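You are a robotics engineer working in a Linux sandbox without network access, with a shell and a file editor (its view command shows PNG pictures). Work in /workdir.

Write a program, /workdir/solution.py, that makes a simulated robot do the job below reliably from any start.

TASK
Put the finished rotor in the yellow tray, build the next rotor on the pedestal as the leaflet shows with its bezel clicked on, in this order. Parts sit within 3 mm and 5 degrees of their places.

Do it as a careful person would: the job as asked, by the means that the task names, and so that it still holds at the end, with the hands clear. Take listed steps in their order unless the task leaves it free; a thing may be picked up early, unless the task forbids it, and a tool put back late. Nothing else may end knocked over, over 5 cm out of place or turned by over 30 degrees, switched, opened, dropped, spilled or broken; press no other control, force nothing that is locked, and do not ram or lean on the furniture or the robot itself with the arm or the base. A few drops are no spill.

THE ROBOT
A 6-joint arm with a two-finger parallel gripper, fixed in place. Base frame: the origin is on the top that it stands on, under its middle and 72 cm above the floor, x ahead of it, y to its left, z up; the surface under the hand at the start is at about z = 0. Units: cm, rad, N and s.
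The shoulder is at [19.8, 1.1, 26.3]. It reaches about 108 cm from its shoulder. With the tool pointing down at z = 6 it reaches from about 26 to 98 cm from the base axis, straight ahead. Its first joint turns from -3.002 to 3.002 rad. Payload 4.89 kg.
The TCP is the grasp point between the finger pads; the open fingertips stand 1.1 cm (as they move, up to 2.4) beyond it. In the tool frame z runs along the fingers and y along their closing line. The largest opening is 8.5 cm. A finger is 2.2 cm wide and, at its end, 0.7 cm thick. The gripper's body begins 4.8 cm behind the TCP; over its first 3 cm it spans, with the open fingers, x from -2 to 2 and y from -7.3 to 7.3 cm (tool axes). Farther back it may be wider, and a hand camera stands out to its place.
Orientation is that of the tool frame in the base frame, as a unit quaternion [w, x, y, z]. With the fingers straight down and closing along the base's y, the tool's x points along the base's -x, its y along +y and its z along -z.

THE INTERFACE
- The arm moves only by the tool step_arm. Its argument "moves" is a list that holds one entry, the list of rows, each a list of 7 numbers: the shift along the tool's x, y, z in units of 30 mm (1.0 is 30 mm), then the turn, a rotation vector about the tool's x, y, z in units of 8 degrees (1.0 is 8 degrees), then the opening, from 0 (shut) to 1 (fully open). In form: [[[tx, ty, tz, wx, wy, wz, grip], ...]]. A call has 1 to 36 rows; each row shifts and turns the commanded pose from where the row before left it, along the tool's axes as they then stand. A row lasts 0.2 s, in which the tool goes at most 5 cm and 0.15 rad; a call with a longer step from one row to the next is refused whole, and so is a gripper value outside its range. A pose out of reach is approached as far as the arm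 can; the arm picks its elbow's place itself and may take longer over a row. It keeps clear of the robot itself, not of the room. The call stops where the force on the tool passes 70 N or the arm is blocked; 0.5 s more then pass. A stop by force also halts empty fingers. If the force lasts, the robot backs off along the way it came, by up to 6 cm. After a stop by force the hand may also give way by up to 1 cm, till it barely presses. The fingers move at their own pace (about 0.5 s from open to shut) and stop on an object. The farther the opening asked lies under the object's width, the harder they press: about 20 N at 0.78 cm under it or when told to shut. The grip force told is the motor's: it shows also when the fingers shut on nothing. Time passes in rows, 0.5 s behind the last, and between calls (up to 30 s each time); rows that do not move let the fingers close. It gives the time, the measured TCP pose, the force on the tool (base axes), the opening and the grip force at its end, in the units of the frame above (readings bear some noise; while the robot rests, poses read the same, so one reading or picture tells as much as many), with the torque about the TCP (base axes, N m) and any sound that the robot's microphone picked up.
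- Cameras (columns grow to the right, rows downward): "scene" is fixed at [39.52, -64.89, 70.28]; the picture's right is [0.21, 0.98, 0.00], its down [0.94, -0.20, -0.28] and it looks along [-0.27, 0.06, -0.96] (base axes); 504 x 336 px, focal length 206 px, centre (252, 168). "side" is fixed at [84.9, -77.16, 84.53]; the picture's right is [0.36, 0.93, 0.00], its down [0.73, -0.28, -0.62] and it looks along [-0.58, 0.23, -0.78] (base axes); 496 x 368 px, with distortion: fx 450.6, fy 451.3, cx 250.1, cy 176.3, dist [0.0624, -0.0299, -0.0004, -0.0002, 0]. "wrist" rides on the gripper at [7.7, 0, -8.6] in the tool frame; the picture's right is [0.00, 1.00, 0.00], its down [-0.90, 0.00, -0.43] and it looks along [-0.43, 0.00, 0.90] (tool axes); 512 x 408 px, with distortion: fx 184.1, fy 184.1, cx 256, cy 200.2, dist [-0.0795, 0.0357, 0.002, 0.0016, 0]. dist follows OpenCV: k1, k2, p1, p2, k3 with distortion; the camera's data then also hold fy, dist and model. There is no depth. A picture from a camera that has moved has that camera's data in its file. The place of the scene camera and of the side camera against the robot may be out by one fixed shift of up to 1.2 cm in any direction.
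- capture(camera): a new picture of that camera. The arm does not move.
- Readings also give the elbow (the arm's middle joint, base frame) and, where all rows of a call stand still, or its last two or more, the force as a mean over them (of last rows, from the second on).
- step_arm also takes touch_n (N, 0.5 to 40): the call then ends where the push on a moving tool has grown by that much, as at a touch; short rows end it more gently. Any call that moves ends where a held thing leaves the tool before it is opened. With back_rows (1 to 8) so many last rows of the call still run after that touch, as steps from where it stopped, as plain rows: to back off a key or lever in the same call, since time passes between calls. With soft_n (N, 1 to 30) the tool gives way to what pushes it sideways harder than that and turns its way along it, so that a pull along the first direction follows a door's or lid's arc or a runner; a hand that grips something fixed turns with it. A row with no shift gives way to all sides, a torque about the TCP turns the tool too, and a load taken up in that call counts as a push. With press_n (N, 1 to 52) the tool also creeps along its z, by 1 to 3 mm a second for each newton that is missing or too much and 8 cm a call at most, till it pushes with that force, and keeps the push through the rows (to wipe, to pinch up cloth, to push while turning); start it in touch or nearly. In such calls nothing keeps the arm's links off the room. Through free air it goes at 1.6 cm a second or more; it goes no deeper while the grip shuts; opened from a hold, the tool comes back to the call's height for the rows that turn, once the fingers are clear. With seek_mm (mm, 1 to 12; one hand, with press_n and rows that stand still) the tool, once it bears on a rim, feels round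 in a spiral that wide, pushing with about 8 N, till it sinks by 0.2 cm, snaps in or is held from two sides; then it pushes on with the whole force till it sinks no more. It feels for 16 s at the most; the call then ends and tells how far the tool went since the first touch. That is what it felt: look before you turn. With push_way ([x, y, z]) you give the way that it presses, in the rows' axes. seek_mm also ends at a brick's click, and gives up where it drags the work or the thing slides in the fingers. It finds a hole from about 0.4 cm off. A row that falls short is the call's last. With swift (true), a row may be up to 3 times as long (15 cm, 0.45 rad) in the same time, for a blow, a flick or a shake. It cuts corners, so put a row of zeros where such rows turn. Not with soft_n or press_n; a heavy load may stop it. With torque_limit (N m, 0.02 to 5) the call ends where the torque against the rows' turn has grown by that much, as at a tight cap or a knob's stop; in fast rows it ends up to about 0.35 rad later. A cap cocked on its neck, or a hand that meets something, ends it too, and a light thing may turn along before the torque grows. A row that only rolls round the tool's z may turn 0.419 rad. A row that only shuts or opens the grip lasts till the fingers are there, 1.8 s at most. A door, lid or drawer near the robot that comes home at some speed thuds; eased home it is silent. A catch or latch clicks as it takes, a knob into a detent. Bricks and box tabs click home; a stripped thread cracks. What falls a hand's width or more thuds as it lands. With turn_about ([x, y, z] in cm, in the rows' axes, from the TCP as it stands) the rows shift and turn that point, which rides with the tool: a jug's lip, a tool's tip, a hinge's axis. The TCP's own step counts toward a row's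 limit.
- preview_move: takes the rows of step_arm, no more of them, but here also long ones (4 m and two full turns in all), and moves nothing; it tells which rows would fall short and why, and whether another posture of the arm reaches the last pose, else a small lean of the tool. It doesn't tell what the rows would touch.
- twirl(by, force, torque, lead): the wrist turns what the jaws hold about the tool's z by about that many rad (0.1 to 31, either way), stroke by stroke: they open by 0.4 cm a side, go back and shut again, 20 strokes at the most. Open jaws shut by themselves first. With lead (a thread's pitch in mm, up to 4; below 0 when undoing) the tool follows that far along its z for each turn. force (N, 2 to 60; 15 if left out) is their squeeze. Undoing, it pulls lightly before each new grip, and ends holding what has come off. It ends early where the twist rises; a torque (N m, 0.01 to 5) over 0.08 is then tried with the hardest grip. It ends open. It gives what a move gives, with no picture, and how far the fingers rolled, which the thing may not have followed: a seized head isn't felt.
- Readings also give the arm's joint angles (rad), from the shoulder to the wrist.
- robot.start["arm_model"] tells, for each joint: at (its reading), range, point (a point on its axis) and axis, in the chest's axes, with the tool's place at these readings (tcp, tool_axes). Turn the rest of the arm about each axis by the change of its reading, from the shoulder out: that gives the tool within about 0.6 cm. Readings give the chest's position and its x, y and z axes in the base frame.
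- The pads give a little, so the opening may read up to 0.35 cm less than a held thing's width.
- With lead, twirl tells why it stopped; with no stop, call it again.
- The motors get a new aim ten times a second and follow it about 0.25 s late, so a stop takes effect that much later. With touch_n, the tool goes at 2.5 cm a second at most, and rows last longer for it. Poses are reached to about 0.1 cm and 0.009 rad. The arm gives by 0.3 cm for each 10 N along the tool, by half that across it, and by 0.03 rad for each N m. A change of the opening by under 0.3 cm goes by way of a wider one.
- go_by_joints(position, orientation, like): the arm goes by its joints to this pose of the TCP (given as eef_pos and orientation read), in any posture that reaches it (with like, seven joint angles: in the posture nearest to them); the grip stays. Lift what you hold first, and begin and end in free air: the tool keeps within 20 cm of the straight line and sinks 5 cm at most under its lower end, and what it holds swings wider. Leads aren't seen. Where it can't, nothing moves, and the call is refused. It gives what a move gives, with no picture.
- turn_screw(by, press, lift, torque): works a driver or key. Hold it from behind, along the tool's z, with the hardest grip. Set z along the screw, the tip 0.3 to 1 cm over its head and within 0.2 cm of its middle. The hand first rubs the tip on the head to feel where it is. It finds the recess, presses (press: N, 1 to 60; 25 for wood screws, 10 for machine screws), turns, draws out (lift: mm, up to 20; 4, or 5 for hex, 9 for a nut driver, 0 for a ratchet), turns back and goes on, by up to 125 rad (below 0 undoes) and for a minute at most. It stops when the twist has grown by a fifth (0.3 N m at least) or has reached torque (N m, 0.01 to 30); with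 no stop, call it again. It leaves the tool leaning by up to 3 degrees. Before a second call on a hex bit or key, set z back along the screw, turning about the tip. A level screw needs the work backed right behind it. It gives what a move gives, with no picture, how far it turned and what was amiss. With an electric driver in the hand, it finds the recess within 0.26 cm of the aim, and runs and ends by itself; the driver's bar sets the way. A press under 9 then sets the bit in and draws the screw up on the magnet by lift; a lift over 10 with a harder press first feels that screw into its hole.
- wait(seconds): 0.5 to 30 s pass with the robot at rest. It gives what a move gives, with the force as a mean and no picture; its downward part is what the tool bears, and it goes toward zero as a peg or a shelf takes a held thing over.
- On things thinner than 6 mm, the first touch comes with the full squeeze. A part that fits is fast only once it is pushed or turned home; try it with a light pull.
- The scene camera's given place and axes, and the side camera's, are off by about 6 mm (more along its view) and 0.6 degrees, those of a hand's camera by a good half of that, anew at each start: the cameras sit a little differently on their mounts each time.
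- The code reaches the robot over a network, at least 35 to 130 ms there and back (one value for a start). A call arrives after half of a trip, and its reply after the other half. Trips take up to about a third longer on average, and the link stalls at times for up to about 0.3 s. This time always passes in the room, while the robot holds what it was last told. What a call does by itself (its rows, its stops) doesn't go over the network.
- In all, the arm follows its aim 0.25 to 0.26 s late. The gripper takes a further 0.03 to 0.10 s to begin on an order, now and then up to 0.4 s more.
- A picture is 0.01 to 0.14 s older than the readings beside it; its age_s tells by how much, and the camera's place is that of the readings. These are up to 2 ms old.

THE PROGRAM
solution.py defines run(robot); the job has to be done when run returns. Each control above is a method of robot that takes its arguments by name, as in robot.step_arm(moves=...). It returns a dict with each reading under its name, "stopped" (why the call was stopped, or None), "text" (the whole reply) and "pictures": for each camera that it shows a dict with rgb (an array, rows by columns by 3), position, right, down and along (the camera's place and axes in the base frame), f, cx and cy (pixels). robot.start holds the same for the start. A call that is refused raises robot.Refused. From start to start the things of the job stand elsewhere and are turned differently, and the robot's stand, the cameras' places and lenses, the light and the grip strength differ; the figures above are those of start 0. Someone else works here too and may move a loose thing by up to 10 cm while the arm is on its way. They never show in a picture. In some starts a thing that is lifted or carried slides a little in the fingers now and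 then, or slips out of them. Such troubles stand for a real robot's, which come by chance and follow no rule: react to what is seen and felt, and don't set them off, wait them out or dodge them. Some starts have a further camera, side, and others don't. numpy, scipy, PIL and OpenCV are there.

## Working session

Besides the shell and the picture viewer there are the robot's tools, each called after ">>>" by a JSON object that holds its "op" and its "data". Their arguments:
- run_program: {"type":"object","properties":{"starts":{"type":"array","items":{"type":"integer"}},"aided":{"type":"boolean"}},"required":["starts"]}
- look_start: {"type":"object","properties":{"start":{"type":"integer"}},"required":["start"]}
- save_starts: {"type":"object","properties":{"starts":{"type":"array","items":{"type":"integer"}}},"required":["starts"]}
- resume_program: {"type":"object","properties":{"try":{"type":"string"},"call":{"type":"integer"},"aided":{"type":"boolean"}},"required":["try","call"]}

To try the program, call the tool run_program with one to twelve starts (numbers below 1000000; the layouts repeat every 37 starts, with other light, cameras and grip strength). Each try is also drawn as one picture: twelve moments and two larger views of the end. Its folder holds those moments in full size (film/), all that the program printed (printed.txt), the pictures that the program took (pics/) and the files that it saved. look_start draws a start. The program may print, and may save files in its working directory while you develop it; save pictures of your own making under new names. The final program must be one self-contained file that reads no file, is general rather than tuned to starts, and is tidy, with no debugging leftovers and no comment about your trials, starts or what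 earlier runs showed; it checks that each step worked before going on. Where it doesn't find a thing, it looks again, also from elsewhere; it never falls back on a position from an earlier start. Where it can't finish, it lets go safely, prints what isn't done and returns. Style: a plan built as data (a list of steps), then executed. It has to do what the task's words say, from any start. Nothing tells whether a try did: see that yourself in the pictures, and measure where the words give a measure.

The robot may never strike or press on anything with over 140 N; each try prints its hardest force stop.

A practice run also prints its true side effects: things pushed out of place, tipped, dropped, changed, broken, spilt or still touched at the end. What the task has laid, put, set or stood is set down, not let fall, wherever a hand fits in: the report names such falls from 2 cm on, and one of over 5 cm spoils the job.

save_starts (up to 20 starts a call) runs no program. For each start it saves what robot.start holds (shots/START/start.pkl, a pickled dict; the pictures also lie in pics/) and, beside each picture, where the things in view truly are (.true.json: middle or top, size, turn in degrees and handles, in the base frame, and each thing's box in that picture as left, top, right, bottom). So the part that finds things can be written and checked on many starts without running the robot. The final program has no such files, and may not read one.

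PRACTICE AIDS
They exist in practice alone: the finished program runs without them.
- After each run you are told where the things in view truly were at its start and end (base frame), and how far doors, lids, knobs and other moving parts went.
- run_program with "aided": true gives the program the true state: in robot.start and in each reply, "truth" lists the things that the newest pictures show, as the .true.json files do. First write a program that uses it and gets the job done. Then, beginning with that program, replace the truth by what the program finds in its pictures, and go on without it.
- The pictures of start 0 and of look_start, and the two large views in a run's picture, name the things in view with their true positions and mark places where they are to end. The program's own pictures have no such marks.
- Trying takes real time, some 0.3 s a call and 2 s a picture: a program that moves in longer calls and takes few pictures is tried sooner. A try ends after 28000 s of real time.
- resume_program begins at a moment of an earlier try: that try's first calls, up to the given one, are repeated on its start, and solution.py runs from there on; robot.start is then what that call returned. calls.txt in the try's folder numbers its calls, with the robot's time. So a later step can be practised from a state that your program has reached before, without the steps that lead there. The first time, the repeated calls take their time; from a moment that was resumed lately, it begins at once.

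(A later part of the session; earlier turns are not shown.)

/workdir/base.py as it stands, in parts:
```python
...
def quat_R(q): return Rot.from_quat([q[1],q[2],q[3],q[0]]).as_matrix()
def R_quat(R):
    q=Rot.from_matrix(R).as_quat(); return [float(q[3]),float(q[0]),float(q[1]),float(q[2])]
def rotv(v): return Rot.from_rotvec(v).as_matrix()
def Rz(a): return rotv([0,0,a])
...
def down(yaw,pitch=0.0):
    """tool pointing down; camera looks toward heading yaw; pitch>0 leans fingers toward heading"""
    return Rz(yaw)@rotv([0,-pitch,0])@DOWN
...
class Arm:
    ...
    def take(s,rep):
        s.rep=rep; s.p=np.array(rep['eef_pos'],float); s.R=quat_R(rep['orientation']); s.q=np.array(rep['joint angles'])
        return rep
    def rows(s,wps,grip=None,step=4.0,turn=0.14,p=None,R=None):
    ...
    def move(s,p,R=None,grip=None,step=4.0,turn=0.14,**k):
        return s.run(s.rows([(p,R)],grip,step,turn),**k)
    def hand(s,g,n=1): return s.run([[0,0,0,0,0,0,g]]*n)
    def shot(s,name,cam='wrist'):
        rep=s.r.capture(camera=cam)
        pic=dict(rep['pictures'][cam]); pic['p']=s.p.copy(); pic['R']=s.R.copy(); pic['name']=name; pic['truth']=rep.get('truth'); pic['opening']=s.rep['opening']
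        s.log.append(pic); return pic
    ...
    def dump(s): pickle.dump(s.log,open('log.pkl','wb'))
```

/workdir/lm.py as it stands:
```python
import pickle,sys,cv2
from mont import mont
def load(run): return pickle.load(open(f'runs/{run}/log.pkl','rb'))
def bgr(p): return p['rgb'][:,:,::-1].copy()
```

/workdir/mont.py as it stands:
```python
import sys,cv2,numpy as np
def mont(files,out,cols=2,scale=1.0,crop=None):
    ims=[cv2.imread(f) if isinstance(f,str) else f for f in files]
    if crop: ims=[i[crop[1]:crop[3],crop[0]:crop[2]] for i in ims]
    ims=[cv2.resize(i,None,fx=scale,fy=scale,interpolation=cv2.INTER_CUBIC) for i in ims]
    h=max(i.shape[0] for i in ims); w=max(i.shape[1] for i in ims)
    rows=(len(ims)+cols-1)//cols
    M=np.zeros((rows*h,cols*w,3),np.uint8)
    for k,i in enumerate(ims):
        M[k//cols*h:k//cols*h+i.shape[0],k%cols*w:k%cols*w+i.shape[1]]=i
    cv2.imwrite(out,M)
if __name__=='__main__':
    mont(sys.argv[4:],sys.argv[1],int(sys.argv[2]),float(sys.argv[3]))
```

View /workdir/tmp/b.png

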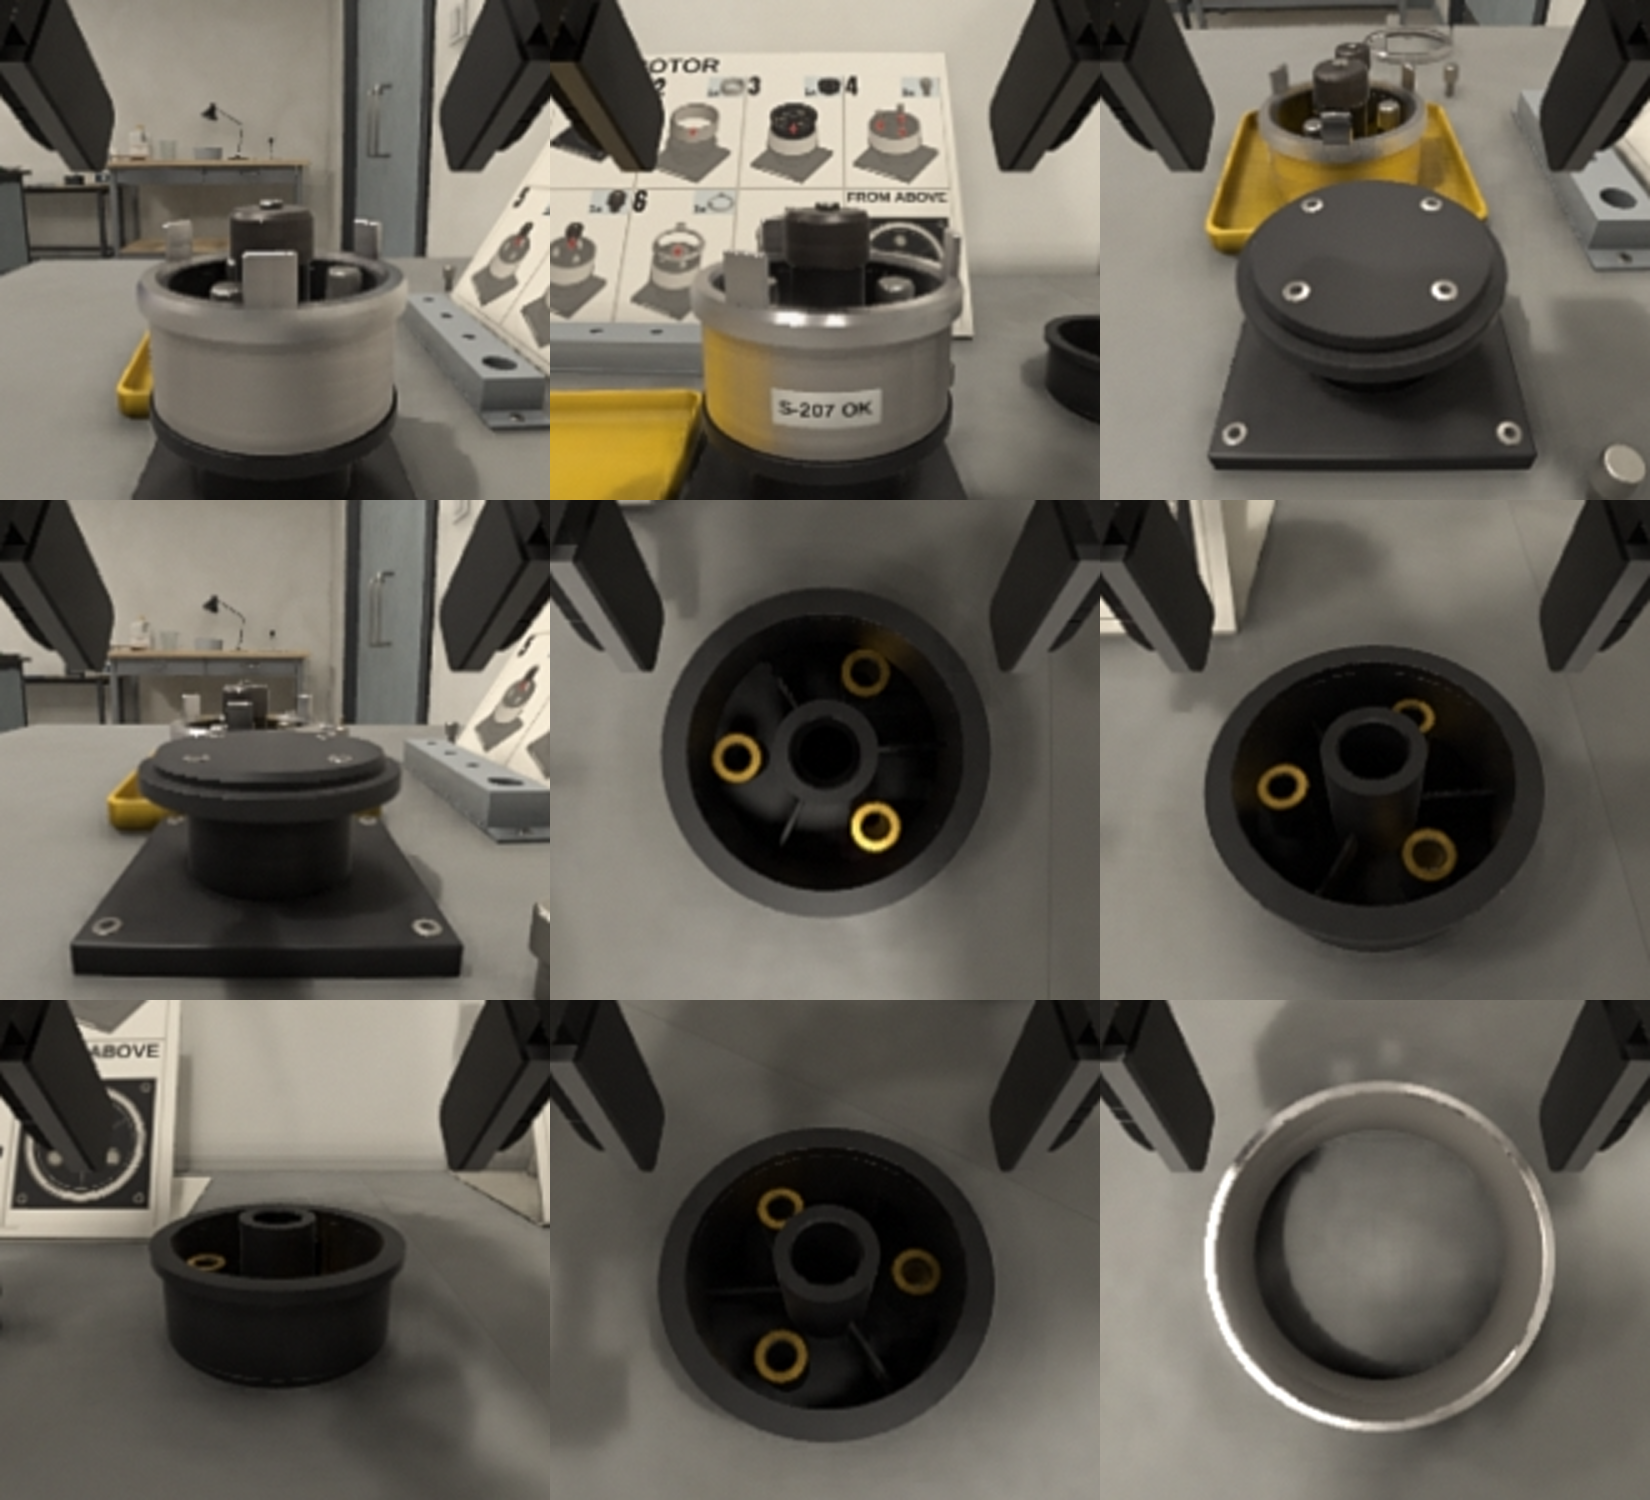

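```bash
cd /workdir; cat > cal0.py <<'E'
import numpy as np, cv2
from base import *
from lm import *
from scipy.optimize import least_squares
from scipy.ndimage import map_coordinates
def campose(pic,c):
    R=np.array([pic['right'],pic['down'],pic['along']]).T
    u,_,vt=np.linalg.svd(R); R=u@vt
    return np.array(pic['position'])+R@c[:3], R@rotv(c[3:6])
def proj(pic,c,P):
    p,R=campose(pic,c); X=(np.asarray(P,float)-p)@R
    x=X[...,0]/X[...,2]; y=X[...,1]/X[...,2]; r2=x*x+y*y
    k1,k2,p1,p2,k3=pic['dist']; k=1+k1*r2+k2*r2**2+k3*r2**3
    xd=x*k+2*p1*x*y+p2*(r2+2*x*x); yd=y*k+p1*(r2+2*y*y)+2*p2*x*y
    return np.stack([pic['f']*xd+pic['cx'],pic['fy']*yd+pic['cy']],-1)
def gray(pic): return cv2.cvtColor(pic['rgb'],cv2.COLOR_RGB2GRAY).astype(np.float32)
def samp(g,uv): return map_coordinates(g,[uv[...,1],uv[...,0]],order=1,mode='nearest')
A=np.linspace(0,2*np.pi,24,endpoint=False)
def circ(c,r,A=A): return np.array(c)+r*np.stack([np.cos(A),np.sin(A),0*A],-1)
def findscrew(pic,c,P,w):
    g=cv2.GaussianBlur(gray(pic),(0,0),0.6)
    ring=proj(pic,c,circ(P,0.38)); out=proj(pic,c,circ(P,0.68)); inn=proj(pic,c,circ(P,0.1)); ctr=proj(pic,c,P)
    best=np.zeros(2)
    for ww,st in ((w,0.5),(0.6,0.05)):
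        d=np.stack(np.meshgrid(np.arange(-ww,ww+1e-6,st),np.arange(-ww,ww+1e-6,st)),-1).reshape(-1,1,2)+best
        L=np.log(g+10)
        s=samp(L,ring+d).mean(1)-0.6*samp(L,out+d).mean(1)-0.4*samp(L,inn+d).mean(1)
        best=d[s.argmax(),0]
    return ctr+best,s.max()
def screws(x):
    cx,cy,yaw,a,za,b,zb=x
    S=np.array([[1,1],[1,-1],[-1,-1],[-1,1.]])
    P=np.r_[np.c_[S*a,[za]*4],np.c_[S*b,[zb]*4]]
    return P@Rz(yaw).T+[cx,cy,0]
def calibrate(pics,x0,free=True):
    x=np.r_[np.zeros(6),x0]
    for w in (9,4,2):
        obs=[]
        for pic in pics:
            for k,P in enumerate(screws(x[6:])):
                uv,s=findscrew(pic,x[:6],P,w)
                if s>0.45: obs.append((pic,k,uv))
        def f(x): 
            P=screws(x[6:]); return np.concatenate([proj(p,x[:6],P[k])-uv for p,k,uv in obs])
        r=least_squares(f,x,loss='cauchy',f_scale=0.3 if w<5 else 1); x=r.x
        print(len(obs),np.round(x,4),np.median(abs(r.fun)),np.sort(abs(r.fun))[-6:].round(2))
    return x
if __name__=='__main__':
    L=load('006_start9'); x=calibrate([L[i] for i in (4,5,7,9,10)],[54,-26.8,0,2.4,6.1,5.2,1.0]); np.save('tmp/c9.npy',x)
    L=load('004_start0'); x=calibrate(L[3:7],[19.2,-50.1,np.pi/4,*x[9:]]); np.save('tmp/c0.npy',x)
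E
python3 cal0.py
```

```text
32 [-2.55000e-02  2.37100e-01  2.99600e-01  1.60000e-03  8.10000e-03
  2.00000e-04  5.39497e+01 -2.68472e+01  7.00000e-04  2.52420e+00
  6.32960e+00  5.14620e+00  1.32890e+00] 0.08789837073632611 [0.21 0.21 0.21 0.22 0.22 0.22]
32 [-2.49000e-02  2.48300e-01  2.57000e-01  2.30000e-03  8.10000e-03
  5.00000e-04  5.39500e+01 -2.68478e+01  2.00000e-04  2.53230e+00
  6.33040e+00  5.16390e+00  1.30570e+00] 0.08923731735058027 [0.21 0.23 0.23 0.23 0.24 0.26]
32 [-2.64000e-02  2.49400e-01  2.47600e-01  2.30000e-03  8.10000e-03
  1.40000e-03  5.39497e+01 -2.68475e+01 -7.00000e-04  2.53370e+00
  6.32980e+00  5.16560e+00  1.30510e+00] 0.09346469090144183 [0.2  0.24 0.24 0.25 0.25 0.28]
26 [-3.91300e-01 -4.81400e-01 -9.41800e-01 -1.50000e-03  3.80000e-03
 -5.40000e-03  1.92397e+01 -5.01035e+01  7.93200e-01  2.51490e+00
  6.31880e+00  5.12510e+00  1.33360e+00] 0.10094835803819535 [0.21 0.25 0.27 0.28 0.3  0.4 ]
26 [-4.00700e-01 -4.72400e-01 -9.27900e-01 -1.10000e-03  4.20000e-03
 -6.60000e-03  1.92387e+01 -5.00990e+01  7.94400e-01  2.51070e+00
  6.31950e+00  5.11900e+00  1.34790e+00] 0.1054211070559461 [0.23 0.23 0.24 0.25 0.28 0.32]
26 [-4.01000e-01 -4.67600e-01 -9.16600e-01 -8.00000e-04  4.20000e-03
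 -6.60000e-03  1.92391e+01 -5.01003e+01  7.94600e-01  2.50950e+00
  6.31660e+00  5.11740e+00  1.34540e+00] 0.10252541857332176 [0.24 0.24 0.25 0.27 0.31 0.32]
```

```bash
cd /workdir; cat > kin.py <<'E'
J1=np.array([6.0,0,26.3]); UPPER,FORE,SIDE,LINK,HAND=42.5,39.2,13.4,10.0,24.2
LO=np.array([-2.967,-1.658,0.035,-1.152,-2.967,-3.054]); HI=np.array([2.967,1.955,2.862,4.765,2.967,3.054])
Z=np.array([0,0,1.])
def ik(p,R):
    z=R[:,2]; W=p-HAND*z-J1; r=np.hypot(W[0],W[1])
    if r<SIDE+1: return None
    q1=np.arctan2(W[1],W[0])-np.arcsin(SIDE/r)
    f=np.array([np.cos(q1),np.sin(q1),0]); n=np.array([-f[1],f[0],0])
    u=np.cross(z,n); u/=np.linalg.norm(u)
    a,h=(W-LINK*u)@f,(W-LINK*u)[2]
    c=(a*a+h*h-UPPER**2-FORE**2)/(2*UPPER*FORE)
    if abs(c)>1: return None
    q3=np.arccos(c); q2=np.arctan2(a,h)-np.arctan2(FORE*np.sin(q3),UPPER+FORE*c)
    q4=q2+q3-np.arctan2(-u[2],u@f); q5=np.arccos(z@n)
    q6=np.arctan2(R[:,1]@u,-R[:,0]@u)
    return np.array([q1,q2,q3,q4,q5,q6])
E
python3 - <<'E'
exec(open('/workdir/base.py').read()); exec(open('/workdir/kin.py').read())
for p,q,j in [([10.57,-58.79,25.7],[0.114,0.883,0.365,-0.273],[-1.553,0.26,0.0,2.035,2.738,1.99,0.709]),([-1.06,-54.27,15.34],[0.033,0.92,0.382,-0.081],[-1.913,0.323,0.0,2.08,2.56,1.648,0.436]),([8.93,-33.41,22.01],[0.001,0.38,0.925,0.0],[-1.897,-0.3,0.0,2.428,2.126,1.567,-1.117])]:
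    print(ik(np.array(p),quat_R(q)).round(3),j)
E
cat > ex5.py <<'E'
def run(robot):
    a=Arm(robot)
    P=np.array([25.,-40,35]); R=down(-1.0)
    q=ik(P,R)
    for like in ([q[0],q[1],0,*q[2:]],):
        try:
            rep=a.take(robot.go_by_joints(position=P.tolist(),orientation=R_quat(R),like=[float(x) for x in like])); print(rep['text'])
        except robot.Refused as e: print('refused',e); return
    def err(p,R): return np.round(a.p-p,2),np.round(Rot.from_matrix(a.R@R.T).as_rotvec(),4)
    for P,R in (([45,-45,12],down(-1.0)),([45,-45,8],down(-0.0)),([60,-55,8],down(-1.0))):
        for i in range(4):
            a.move(P,R); print('move',i,*err(P,R))
        a.hand(1,3); print('rest',*err(P,R))
        a.take(robot.wait(seconds=2)); print('wait',*err(P,R))
    p0=a.p.copy()
    for i in range(12):
        a.run([[0.02/3,0,0,0,0,0,1]]); print('small',np.round(a.R.T@(a.p-p0),2),a.rep['clock'])
    for g in (1,0.7,0.45,0.25,0.1,0):
        a.move([45,-45,4],down(-1),grip=g); a.hand(g)
        a.move([45,-45,0],None,step=0.2,touch_n=3); z=a.p[2]
        a.take(robot.wait(seconds=1)); print(g,a.rep['opening'],z,a.p[2],a.rep['mean force'])
        a.move(a.p-[0,0,0.2]); a.take(robot.wait(seconds=1)); print(g,a.rep['opening'],a.p[2],a.rep['mean force'])
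        a.move([45,-45,8]); a.shot('fingers')
    print(a.rep)
    a.dump()
E
cat base.py kin.py ex5.py > solution.py
```

```text
[-1.554  0.261  2.035  2.741  1.988  0.708] [-1.553, 0.26, 0.0, 2.035, 2.738, 1.99, 0.709]
[-1.913  0.322  2.082  2.562  1.646  0.435] [-1.913, 0.323, 0.0, 2.08, 2.56, 1.648, 0.436]
[-1.896 -0.3    2.427  2.127  1.569 -1.116] [-1.897, -0.3, 0.0, 2.428, 2.126, 1.567, -1.117]
```

>>> {"op": "run_program", "data": {"starts": [29]}}

```text
start 29: the program ran to its end; ended at 0 s after 1 calls; force stops 0; side effects: none; picture: runs/007_start29/film.png
truly, at the start (base frame, cm): finished rotor middle [19.3, -50.1, 9.5], turned 135.0 degrees; yellow tray top [38.7, -60.4, 0.4], turned -48.0 degrees; aluminium sleeve middle [37.1, -34.6, 2.1], turned -11.0 degrees; moulded carrier middle [-4.7, -41.0, 2.4], turned -13.0 degrees; drive stud middle [34.1, -75.2, 1.5], turned -169.0 degrees; drive stud middle [5.1, -59.2, 1.5], turned 22.0 degrees; drive stud middle [6.5, -54.8, 1.5], turned -2.0 degrees; tabbed bezel middle [47.8, -80.4, 1.4], turned 128.0 degrees; filter bowl middle [-18.2, -28.2, 4.7], turned 135.0 degrees; baffle nut middle [-9.0, -19.0, 0.8], turned 135.0 degrees
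truly, at the end (base frame, cm): finished rotor middle [19.3, -50.1, 9.5], turned 135.0 degrees; yellow tray top [38.7, -60.4, 0.4], turned -48.0 degrees; aluminium sleeve middle [37.1, -34.6, 2.1], turned -11.0 degrees; moulded carrier middle [-4.7, -41.0, 2.4], turned -13.0 degrees; drive stud middle [34.1, -75.2, 1.5], turned -169.0 degrees; drive stud middle [5.1, -59.2, 1.5], turned 22.0 degrees; drive stud middle [6.5, -54.8, 1.5], turned -2.0 degrees; tabbed bezel middle [47.8, -80.4, 1.4], turned 128.0 degrees; filter bowl middle [-18.2, -28.2, 4.7], turned 135.0 degrees; baffle nut middle [-9.0, -19.0, 0.8], turned 135.0 degrees
refused it found no way there; nothing moved
```

```bash
cd /workdir; cat >> kin.py <<'E'
def fk(q):
    f=np.array([np.cos(q[0]),np.sin(q[0]),0]); n=np.array([-f[1],f[0],0])
    d=lambda a: np.sin(a)*f+np.cos(a)*Z
    u=d(q[1]+q[2]-q[3]+np.pi/2)
    z=np.cos(q[4])*n+np.sin(q[4])*np.cross(n,u)
    v=np.cross(z,u)
    x=-np.cos(q[5])*u-np.sin(q[5])*v
    R=np.array([x,np.cross(z,x),z]).T
    return J1+UPPER*d(q[1])+FORE*d(q[1]+q[2])+SIDE*n+LINK*u+HAND*z,R
E
python3 - <<'E'
exec(open('/workdir/base.py').read()); exec(open('/workdir/kin.py').read())
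for p,q,j in [([10.57,-58.79,25.7],[0.114,0.883,0.365,-0.273],[-1.553,0.26,0.0,2.035,2.738,1.99,0.709]),([-8.07,-37.96,37.09],[0,0,1,0],[1.553, -1.66, 0.0, 1.51, -0.15, 1.571, 1.552])]:
    P,R=fk(np.delete(j,2)); print(P,p,R_quat(R),q)
s=open('/workdir/ex5.py').read()
s=s.replace("""    for like in ([q[0],q[1],0,*q[2:]],):
        try:
""","""    q0=np.delete(a.q,2); q1=np.array([q0[0],0,1.6,1.6,np.pi/2,q0[5]]); q2=q1.copy(); q2[0]=q[0]; q2[5]=q[5]
    path=[]
    for u,v in ((q0,q1),(q1,q2),(q2,q)):
        n=int(np.ceil(abs(v-u).max()/0.45)); path+=[u+(v-u)*(i+1)/n for i in range(n)]
    for q in path:
        P,R=fk(q); like=np.insert(q,2,0)
        try:
""").replace("print(rep['text'])\n        except","print(q.round(2),a.q,rep['clock'],rep['stopped'])\n        except")
open('/workdir/ex5.py','w').write(s)
E
cat base.py kin.py ex5.py > solution.py
```

```text
[ 10.59556156 -58.72518704  25.7157151 ] [10.57, -58.79, 25.7] [0.11289282854959971, 0.8828746557953087, 0.3649013898934152, -0.2731932046560451] [0.114, 0.883, 0.365, -0.273]
[ -8.07253794 -37.94457664  37.07369654] [-8.07, -37.96, 37.09] [0.00010181955766598917, -0.0004999999765739391, 0.9999998698146564, -1.8631318036968657e-06] [0, 0, 1, 0]
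```

>>> {"op": "run_program", "data": {"starts": [29]}}

```text
start 29: the program ran to its end; ended at 0 s after 1 calls; force stops 0; side effects: none; picture: runs/008_start29/film.png
truly, at the start (base frame, cm): finished rotor middle [19.3, -50.1, 9.5], turned 135.0 degrees; yellow tray top [38.7, -60.4, 0.4], turned -48.0 degrees; aluminium sleeve middle [37.1, -34.6, 2.1], turned -11.0 degrees; moulded carrier middle [-4.7, -41.0, 2.4], turned -13.0 degrees; drive stud middle [34.1, -75.2, 1.5], turned -169.0 degrees; drive stud middle [5.1, -59.2, 1.5], turned 22.0 degrees; drive stud middle [6.5, -54.8, 1.5], turned -2.0 degrees; tabbed bezel middle [47.8, -80.4, 1.4], turned 128.0 degrees; filter bowl middle [-18.2, -28.2, 4.7], turned 135.0 degrees; baffle nut middle [-9.0, -19.0, 0.8], turned 135.0 degrees
truly, at the end (base frame, cm): finished rotor middle [19.3, -50.1, 9.5], turned 135.0 degrees; yellow tray top [38.7, -60.4, 0.4], turned -48.0 degrees; aluminium sleeve middle [37.1, -34.6, 2.1], turned -11.0 degrees; moulded carrier middle [-4.7, -41.0, 2.4], turned -13.0 degrees; drive stud middle [34.1, -75.2, 1.5], turned -169.0 degrees; drive stud middle [5.1, -59.2, 1.5], turned 22.0 degrees; drive stud middle [6.5, -54.8, 1.5], turned -2.0 degrees; tabbed bezel middle [47.8, -80.4, 1.4], turned 128.0 degrees; filter bowl middle [-18.2, -28.2, 4.7], turned 135.0 degrees; baffle nut middle [-9.0, -19.0, 0.8], turned 135.0 degrees
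refused it found no way there; nothing moved
```

```bash
cd /workdir; python3 - <<'E'
s=open('/workdir/ex5.py').read()
s=s.replace("""    q0=np.delete(a.q,2); q1""","""    q0=np.delete(a.q,2)
    for dq in ([0.1,0.06,0,0.06,0,0.1],[0.1,0.1,0,0.1,0,0.1]):
        print(a.move(*fk(np.delete(a.q,2)+dq))['text'])
    q0=np.delete(a.q,2); q1""").replace("print('refused',e); return","""
            print('refused',e); print(a.move(P,R)['text'])""")
open('/workdir/ex5.py','w').write(s)
E
cat base.py kin.py ex5.py > solution.py; python3 mont.py tmp/a.png 3 1 shots/29/pics/000_{scene,side,wrist}.png
```

```text
(no output)
```

>>> {"op": "run_program", "data": {"starts": [29]}}

```text
start 29: the program ran to its end; ended at 135 s after 133 calls; force stops 0; side effects: none; picture: runs/009_start29/film.png
truly, at the start (base frame, cm): finished rotor middle [19.3, -50.1, 9.5], turned 135.0 degrees; yellow tray top [38.7, -60.4, 0.4], turned -48.0 degrees; aluminium sleeve middle [37.1, -34.6, 2.1], turned -11.0 degrees; moulded carrier middle [-4.7, -41.0, 2.4], turned -13.0 degrees; drive stud middle [34.1, -75.2, 1.5], turned -169.0 degrees; drive stud middle [5.1, -59.2, 1.5], turned 22.0 degrees; drive stud middle [6.5, -54.8, 1.5], turned -2.0 degrees; tabbed bezel middle [47.8, -80.4, 1.4], turned 128.0 degrees; filter bowl middle [-18.2, -28.2, 4.7], turned 135.0 degrees; baffle nut middle [-9.0, -19.0, 0.8], turned 135.0 degrees
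truly, at the end (base frame, cm): finished rotor middle [19.3, -50.1, 9.5], turned 135.0 degrees; yellow tray top [38.7, -60.4, 0.4], turned -48.0 degrees; aluminium sleeve middle [37.1, -34.6, 2.1], turned -11.0 degrees; moulded carrier middle [-4.7, -41.0, 2.4], turned -13.0 degrees; drive stud middle [34.1, -75.2, 1.5], turned -169.0 degrees; drive stud middle [5.1, -59.2, 1.5], turned 22.0 degrees; drive stud middle [6.5, -54.8, 1.5], turned -2.0 degrees; steel hub middle [12.7, -45.8, 2.2], turned 123.0 degrees; tabbed bezel middle [47.8, -80.4, 1.4], turned 128.0 degrees
.8   36.76  34.67] [ 0.4407 -0.2384  0.5289]
move 1 [-38.52  36.53  34.59] [ 0.4321 -0.2361  0.5258]
move 2 [-38.23  36.25  34.44] [ 0.4237 -0.2338  0.5183]
move 3 [-37.64  35.68  34.2 ] [ 0.4108 -0.2314  0.511 ]
rest [-37.64  35.68  34.2 ] [ 0.4108 -0.2314  0.511 ]
wait [-37.64  35.68  34.2 ] [ 0.4108 -0.2314  0.511 ]
small [ 0.05 -0.1  -0.05] 36.4
small [ 0.13 -0.07 -0.02] 37.4
small [ 0.15 -0.15 -0.03] 38.3
small [ 0.15 -0.14 -0.04] 39.2
small [ 0.15 -0.14 -0.04] 40.1
small [ 0.15 -0.14 -0.04] 41.0
small [ 0.15 -0.14 -0.04] 41.9
small [ 0.15 -0.14 -0.04] 42.8
small [ 0.15 -0.14 -0.04] 43.8
small [ 0.17 -0.17  0.05] 44.7
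small [ 0.17 -0.17  0.05] 45.4
small [ 0.17 -0.17  0.05] 46.2
1 8.52 41.38 41.39 [0.1, -0.11, -0.01]
1 8.52 41.38 [0.18, -0.2, 0.26]
0.7 6.0 40.77 40.77 [-0.33, 0.07, 0.02]
0.7 6.0 40.64 [0.12, 0.04, 0.09]
0.45 3.8 40.12 40.13 [-0.13, 0.08, 0.04]
0.45 3.8 40.06 [-0.15, 0.06, 0.07]
0.25 2.1 39.64 39.64 [-0.1, 0.0, -0.07]
0.25 2.1 39.64 [0.12, 0.06, 0.05]
0.1 0.81 39.23 39.23 [0.03, 0.12, -0.28]
0.1 0.81 39.23 [0.12, 0.53, 0.27]
0 0.0 38.83 38.83 [-0.21, -0.11, -0.13]
0 0.0 38.79 [0.35, -0.25, 0.06]
{'stopped': None, 'text': "clock: 135.3\neef_pos: [29.05, -25.63, 38.79]\norientation: [0.041, 0.251, 0.957, 0.138]\nft_force: [0.0, -0.3, 0.1]\nwrist_torque: [0.0, 0.03, 0.01]\nopening: 0.0\ngripper_force: 17.1\njoint angles: [2.494, -1.658, 0.0, 1.602, -0.026, 1.857, 3.002]\nelbow: [39.18, -26.25, 22.62]\nout of reach, approached as far as the arm can: row 1 (row 1: joint 2 at its end (1 is at the shoulder); short by 4.3 cm and 0.0 rad)\njoints allow a turn about the tool's z of: [0.0, -5.934]\nchest position: [0.0, 0.01, 26.31]\nchest axes: [[1.0, 0.0, 0.0], [0.0, 1.0, 0.0], [0.0, 0.0, 1.0]]\nhardest press of base, trunk or arm so far: 79 N\nstops so far: 12", 'clock': 135.3, 'eef_pos': [29.05, -25.63, 38.79], 'orientation': [0.041, 0.251, 0.957, 0.138], 'ft_force': [0.0, -0.3, 0.1], 'wrist_torque': [0.0, 0.03, 0.01], 'opening': 0.0, 'gripper_force': 17.1, 'joint angles': [2.494, -1.658, 0.0, 1.602, -0.026, 1.857, 3.002], 'elbow': [39.18, -26.25, 22.62], 'out of reach, approached as far as the arm can': 'row 1 (row 1: joint 2 at its end (1 is at the shoulder); short by 4.3 cm and 0.0 rad)', "joints allow a turn about the tool's z of": [0.0, -5.934], 'chest position': [0.0, 0.01, 26.31], 'chest axes': [[1.0, 0.0, 0.0], [0.0, 1.0, 0.0], [0.0, 0.0, 1.0]], 'hardest press of base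, trunk or arm so far': '79 N', 'stops so far': 12, 'pictures': {}}
```

View /workdir/tmp/a.png

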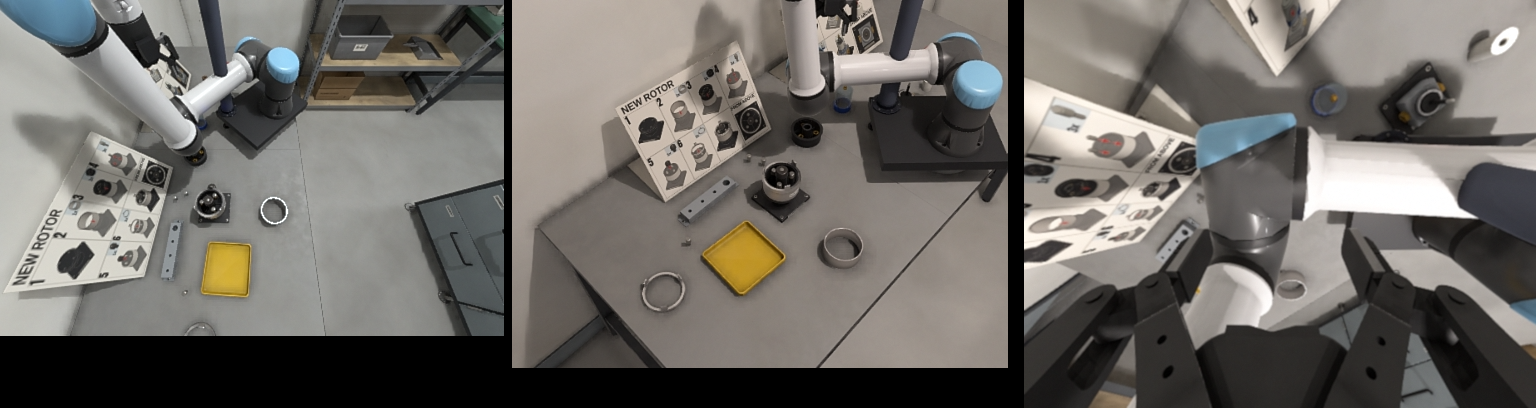

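```bash
cd /workdir; grep -v -E "^(chest|elbow|joints allow|opening|gripper|wrist_t|ft_f|orient|eef)" runs/009_start29/printed.txt | head -70 | cut -c1-220
```

```text
clock: 1.0
joint angles: [1.648, -1.602, 0.0, 1.51, -0.094, 1.569, 1.646]
clock: 1.9
joint angles: [1.754, -1.501, 0.0, 1.511, 0.009, 1.569, 1.752]
refused it found no way there; nothing moved
clock: 3.4
joint angles: [1.754, -1.271, 0.0, 1.557, 0.283, 1.571, 1.752]
out of reach, approached as far as the arm can: row 4 (row 4: the arm would meet the robot's body; short by 0.4 cm and 0.0 rad)
[ 1.75 -0.75  1.56  0.8   1.57  1.75] [ 2.222 -1.225  0.     1.84   1.428  2.065  2.028] 5.7 the arm was blocked (hand on the robot's body); the commanded pose is now the measured one
[ 1.75 -0.38  1.58  1.2   1.57  1.75] [ 2.22  -1.227  0.     1.841  1.429  2.065  2.026] 6.4 the arm was blocked (hand on the robot's body); the commanded pose is now the measured one
[1.75 0.   1.6  1.6  1.57 1.75] [ 2.22  -1.225  0.     1.84   1.428  2.065  2.026] 7.1 the arm was blocked (hand on the robot's body); the commanded pose is now the measured one
[1.36 0.   1.6  1.6  1.57 1.48] [ 2.22  -1.225  0.     1.838  1.428  2.065  2.026] 7.8 the arm was blocked (hand on the robot's body); the commanded pose is now the measured one
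[0.96 0.   1.6  1.6  1.57 1.21] [ 2.22  -1.225  0.     1.838  1.426  2.063  2.026] 8.5 the arm was blocked (hand on the robot's body); the commanded pose is now the measured one
[0.56 0.   1.6  1.6  1.57 0.93] [ 2.22  -1.225  0.     1.838  1.426  2.063  2.026] 9.2 the arm was blocked (hand on the robot's body); the commanded pose is now the measured one
[0.16 0.   1.6  1.6  1.57 0.66] [ 2.22  -1.225  0.     1.838  1.424  2.063  2.026] 9.9 the arm was blocked (hand on the robot's body); the commanded pose is now the measured one
[-0.24  0.    1.6   1.6   1.57  0.39] [ 2.22  -1.225  0.     1.838  1.424  2.063  2.026] 10.6 the arm was blocked (hand on the robot's body); the commanded pose is now the measured one
[-0.64  0.    1.6   1.6   1.57  0.11] [ 2.22  -1.225  0.     1.838  1.424  2.063  2.026] 11.4 the arm was blocked (hand on the robot's body); the commanded pose is now the measured one
[-1.04  0.    1.6   1.6   1.57 -0.16] [ 2.22  -1.225  0.     1.838  1.424  2.063  2.026] 12.1 the arm was blocked (hand on the robot's body); the commanded pose is now the measured one
[-1.43  0.    1.6   1.6   1.57 -0.43] [ 2.22  -1.225  0.     1.838  1.424  2.063  2.026] 12.9 the arm was blocked (hand on the robot's body); the commanded pose is now the measured one
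[-1.43 -0.14  1.95  1.81  1.57 -0.43] [ 2.22  -1.225  0.     1.838  1.424  2.063  2.026] 13.6 the arm was blocked (hand on the robot's body); the commanded pose is now the measured one
move 0 [-25.89  28.66  32.01] [ 0.505  -0.2571  0.5383]
move 1 [-25.64  28.4   31.85] [ 0.4942 -0.2583  0.5333]
move 2 [-25.15  27.96  31.57] [ 0.4778 -0.2493  0.5268]
move 3 [-24.91  27.72  31.34] [ 0.4765 -0.251   0.5165]
rest [-24.91  27.72  31.34] [ 0.4765 -0.251   0.5165]
wait [-24.91  27.72  31.34] [ 0.4765 -0.251   0.5165]
move 0 [-24.71  27.51  35.25] [ 0.5245  0.0061 -0.4592]
move 1 [-24.49  27.33  35.1 ] [ 0.5159  0.0122 -0.4527]
move 2 [-24.38  27.18  34.99] [ 0.5121  0.0041 -0.4509]
move 3 [-24.15  26.99  34.87] [ 0.4994  0.002  -0.4504]
rest [-24.15  26.99  34.87] [ 0.4994  0.002  -0.4504]
wait [-24.15  26.99  34.87] [ 0.4994  0.002  -0.4504]
move 0 [-38.8   36.76  34.67] [ 0.4407 -0.2384  0.5289]
move 1 [-38.52  36.53  34.59] [ 0.4321 -0.2361  0.5258]
move 2 [-38.23  36.25  34.44] [ 0.4237 -0.2338  0.5183]
move 3 [-37.64  35.68  34.2 ] [ 0.4108 -0.2314  0.511 ]
rest [-37.64  35.68  34.2 ] [ 0.4108 -0.2314  0.511 ]
wait [-37.64  35.68  34.2 ] [ 0.4108 -0.2314  0.511 ]
small [ 0.05 -0.1  -0.05] 36.4
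small [ 0.13 -0.07 -0.02] 37.4
small [ 0.15 -0.15 -0.03] 38.3
small [ 0.15 -0.14 -0.04] 39.2
small [ 0.15 -0.14 -0.04] 40.1
small [ 0.15 -0.14 -0.04] 41.0
small [ 0.15 -0.14 -0.04] 41.9
small [ 0.15 -0.14 -0.04] 42.8
small [ 0.15 -0.14 -0.04] 43.8
small [ 0.17 -0.17  0.05] 44.7
small [ 0.17 -0.17  0.05] 45.4
small [ 0.17 -0.17  0.05] 46.2
1 8.52 41.38 41.39 [0.1, -0.11, -0.01]
1 8.52 41.38 [0.18, -0.2, 0.26]
0.7 6.0 40.77 40.77 [-0.33, 0.07, 0.02]
0.7 6.0 40.64 [0.12, 0.04, 0.09]
0.45 3.8 40.12 40.13 [-0.13, 0.08, 0.04]
0.45 3.8 40.06 [-0.15, 0.06, 0.07]
0.25 2.1 39.64 39.64 [-0.1, 0.0, -0.07]
0.25 2.1 39.64 [0.12, 0.06, 0.05]
0.1 0.81 39.23 39.23 [0.03, 0.12, -0.28]
0.1 0.81 39.23 [0.12, 0.53, 0.27]
0 0.0 38.83 38.83 [-0.21, -0.11, -0.13]
0 0.0 38.79 [0.35, -0.25, 0.06]
{'stopped': None, 'text': "clock: 135.3\neef_pos: [29.05, -25.63, 38.79]\norientation: [0.041, 0.251, 0.957, 0.138]\nft_force: [0.0, -0.3, 0.1]\nwrist_torque: [0.0, 0.03, 0.01]\nopening: 0.0\ngripper_force: 17.1\njoint a
```

```bash
cd /workdir; cat > tri.py <<'E'
from cal0 import *
def start(s):
    st=pickle.load(open(f'shots/{s}/start.pkl','rb'))
    for p in st['pictures'].values(): p.setdefault('dist',np.zeros(5)); p.setdefault('fy',p['f'])
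    return st
def ray(pic,uv,c=np.zeros(6)):
    p,R=campose(pic,c); K=np.array([[pic['f'],0,pic['cx']],[0,pic['fy'],pic['cy']],[0,0,1]])
    x=cv2.undistortPoints(np.array([[uv]],float),K,np.array(pic['dist'],float))[0,0]
    d=R@np.r_[x,1]; return p,d/np.linalg.norm(d)
def tri(rs):
    A=sum(np.eye(3)-np.outer(d,d) for p,d in rs); b=sum((np.eye(3)-np.outer(d,d))@p for p,d in rs)
    return np.linalg.solve(A,b)
def onz(r,z): return r[0]+r[1]*(z-r[0][2])/r[1][2]
E
python3 -c "
from tri import *
P=start(29)['pictures']
for a,b in (((227,113),(374,104)),((257,149),(358,159)),((217,118),(361,101))):
    print(tri([ray(P['scene'],a),ray(P['side'],b)]))
ims=[]
for s,cam in ((29,'side'),(9,'scene'),(12,'scene'),(4,'side'),(31,'side'),(7,'side')):
    p=start(s)['pictures'][cam]; im=cv2.resize(bgr(p),None,fx=1.2,fy=1.2)
    def line(a,b,col):
        uv=proj(p,np.zeros(6),np.linspace(a,b,30))*1.2; cv2.polylines(im,[uv.round().astype(int)],False,col,1)
    line([-11,-14,8],[-11,-14,60],(0,0,255))
    for z in (8,):
        C=[[-16,-19,z],[18,-19,z],[18,19,z],[-16,19,z]]
        for i in range(4): line(C[i],C[i-1],(0,255,0))
    ims.append(im)
mont(ims,'tmp/a.png',3)
"
```

```text
[ -8.87400241 -17.37200449   9.95091504]
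[ 18.3936194  -26.2265624   17.20050635]
[-11.60027917 -21.21886911   8.30471386]
```

View /workdir/tmp/a.png

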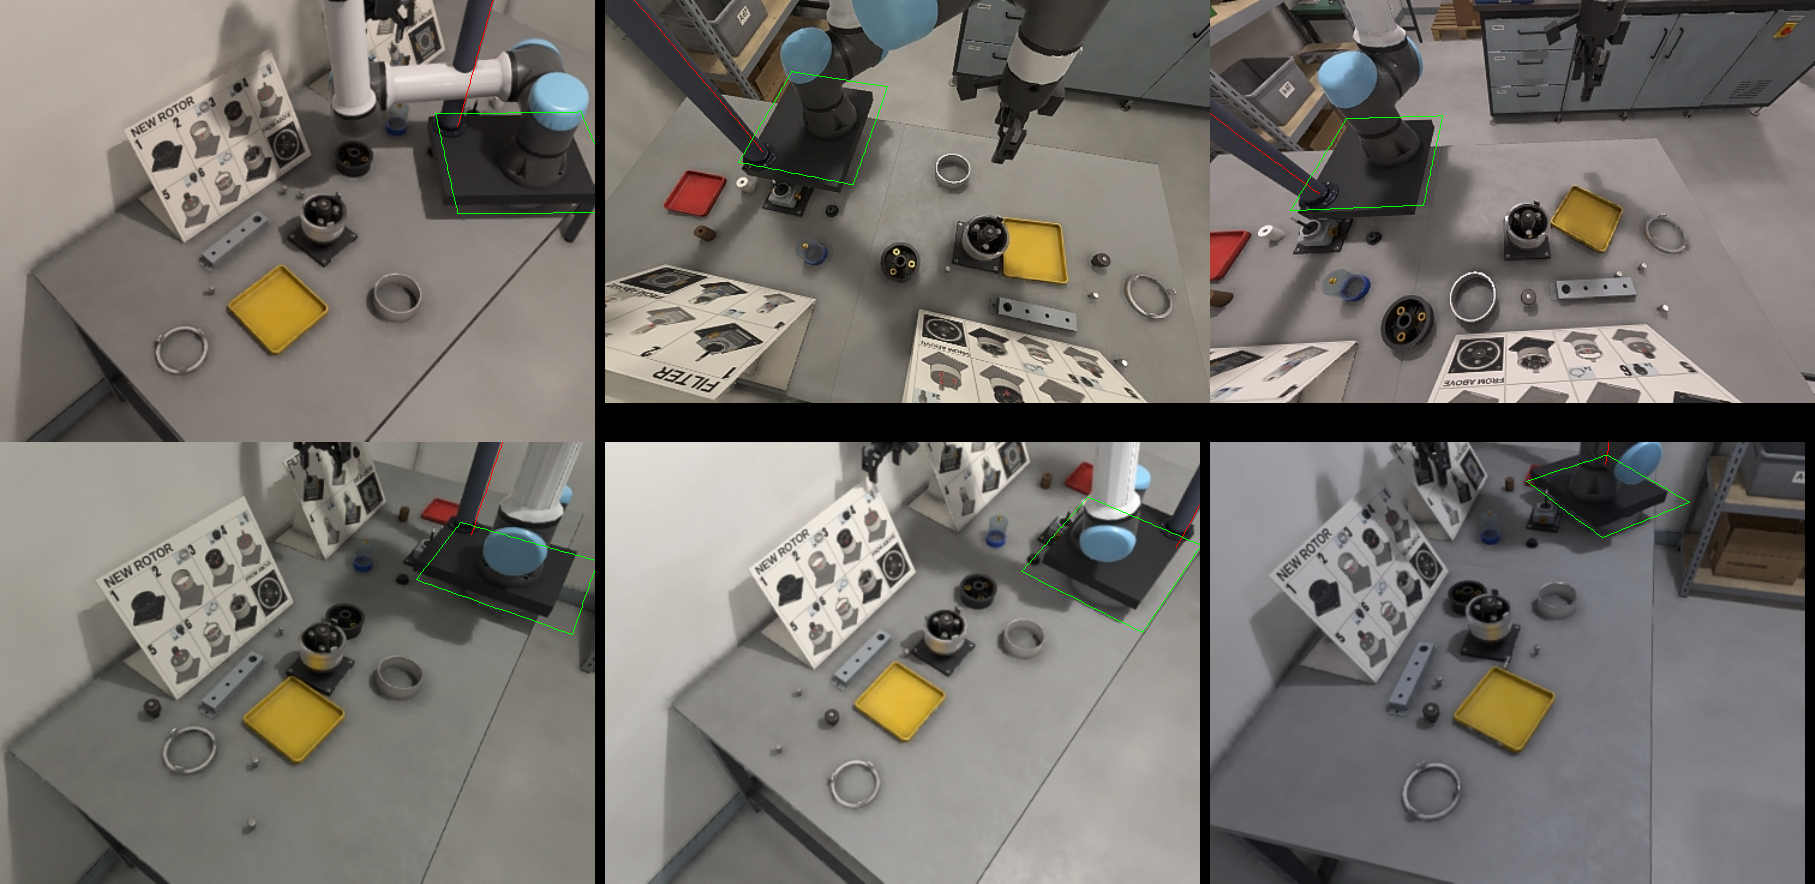

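```bash
cd /workdir; python3 - <<'E'
s=open('/workdir/ex5.py').read()
i=s.index("    q0=np.delete"); j=s.index("    def err")
s=s[:i]+"""    q0=np.delete(a.q,2)
    qa=np.array([2.32,-1.45,1.51,0.06,np.pi/2,q0[5]]); qb=qa.copy(); qb[5]=-np.pi/2
    qc=np.array([2.32,0,1.3,1.3,np.pi/2,-np.pi/2]); qd=qc.copy(); qd[0]=q[0]; qd[5]=q[5]
    for v in (qa,qb,qc,qd,q):
        u=np.delete(a.q,2)
        n=int(np.ceil(abs(v-u).max()/0.06))
        rep=a.run(a.rows([fk(u+(v-u)*(i+1)/n) for i in range(n)],step=4.9))
        print(v.round(2),a.q,[x for x in rep['text'].split(chr(10)) if 'reach' in x],rep['stopped'])
        if abs(np.delete(a.q,2)-v).max()>0.15: return
"""+s[j:]
s=s.replace("    print(a.rep)\n","")
open('/workdir/ex5.py','w').write(s)
E
cat base.py kin.py ex5.py > solution.py
```

```text
(no output)
```

>>> {"op": "run_program", "data": {"starts": [29]}}

```text
start 29: the program ran to its end; ended at 17 s after 4 calls; force stops 0; side effects: none; picture: runs/010_start29/film.png
truly, at the start (base frame, cm): finished rotor middle [19.3, -50.1, 9.5], turned 135.0 degrees; yellow tray top [38.7, -60.4, 0.4], turned -48.0 degrees; aluminium sleeve middle [37.1, -34.6, 2.1], turned -11.0 degrees; moulded carrier middle [-4.7, -41.0, 2.4], turned -13.0 degrees; drive stud middle [34.1, -75.2, 1.5], turned -169.0 degrees; drive stud middle [5.1, -59.2, 1.5], turned 22.0 degrees; drive stud middle [6.5, -54.8, 1.5], turned -2.0 degrees; tabbed bezel middle [47.8, -80.4, 1.4], turned 128.0 degrees; filter bowl middle [-18.2, -28.2, 4.7], turned 135.0 degrees; baffle nut middle [-9.0, -19.0, 0.8], turned 135.0 degrees
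truly, at the end (base frame, cm): finished rotor middle [19.3, -50.1, 9.5], turned 135.0 degrees; yellow tray top [38.7, -60.4, 0.4], turned -48.0 degrees; aluminium sleeve middle [37.1, -34.6, 2.1], turned -11.0 degrees; moulded carrier middle [-4.7, -41.0, 2.4], turned -13.0 degrees; drive stud middle [34.1, -75.2, 1.5], turned -169.0 degrees; drive stud middle [5.1, -59.2, 1.5], turned 22.0 degrees; drive stud middle [6.5, -54.8, 1.5], turned -2.0 degrees; tabbed bezel middle [47.8, -80.4, 1.4], turned 128.0 degrees
[ 2.32 -1.45  1.51  0.06  1.57  1.55] [ 2.316 -1.452  0.     1.511  0.063  1.569  1.543] [] None
[ 2.32 -1.45  1.51  0.06  1.57 -1.57] [ 2.32  -1.449  0.     1.511  0.061  1.569 -1.567] [] None
[ 2.32  0.    1.3   1.3   1.57 -1.57] [ 2.334 -1.059  0.     1.457  0.398  1.569 -1.56 ] ["out of reach, approached as far as the arm can: row 7 (row 7: the arm would meet the robot's body; short by 1.1 cm and 0.0 rad)"] None
```

```bash
cd /workdir; head -c 1500 $(ls -d runs/*|tail -1)/printed.txt
```

```text
[ 2.32 -1.45  1.51  0.06  1.57  1.55] [ 2.316 -1.452  0.     1.511  0.063  1.569  1.543] [] None
[ 2.32 -1.45  1.51  0.06  1.57 -1.57] [ 2.32  -1.449  0.     1.511  0.061  1.569 -1.567] [] None
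[ 2.32  0.    1.3   1.3   1.57 -1.57] [ 2.334 -1.059  0.     1.457  0.398  1.569 -1.56 ] ["out of reach, approached as far as the arm can: row 7 (row 7: the arm would meet the robot's body; short by 1.1 cm and 0.0 rad)"] None
```

```bash
cd /workdir; cat > ex6.py <<'E'
def run(robot):
    a=Arm(robot)
    q0=np.delete(a.q,2); print(q0)
    import re
    def pv(way):
        qs=[]; u=q0
        for v in way:
            v=np.array(v); n=int(np.ceil(abs(v-u).max()/0.14)); qs+=[u+(v-u)*(i+1)/n for i in range(n)]; u=v
        txt=robot.preview_move(moves=[a.rows([fk(q) for q in qs[:36]],step=1e3,turn=10)])['text']
        m=re.search(r'row (\d+)',txt)
        print(np.round(way[0],2),len(qs),qs[int(m.group(1))-1].round(2) if m else '',txt[-110:])
    for q1 in (2.32,2.0,2.7):
        for q3,pitch,q5,q6 in ((1.3,0,2.5,-1.57),(0.6,0,1.57,-1.57),(1.0,1.57,2.4,-1.57),(1.0,1.57,2.8,-1.57),(1.0,2.5,2.4,-1.57)):
            pv([[q1,-1.2,q3,-1.2+q3+pitch,q5,q6],[q1,0,q3,q3+pitch,q5,q6]])
E
cat base.py kin.py ex6.py > solution.py
```

```text
(no output)
```

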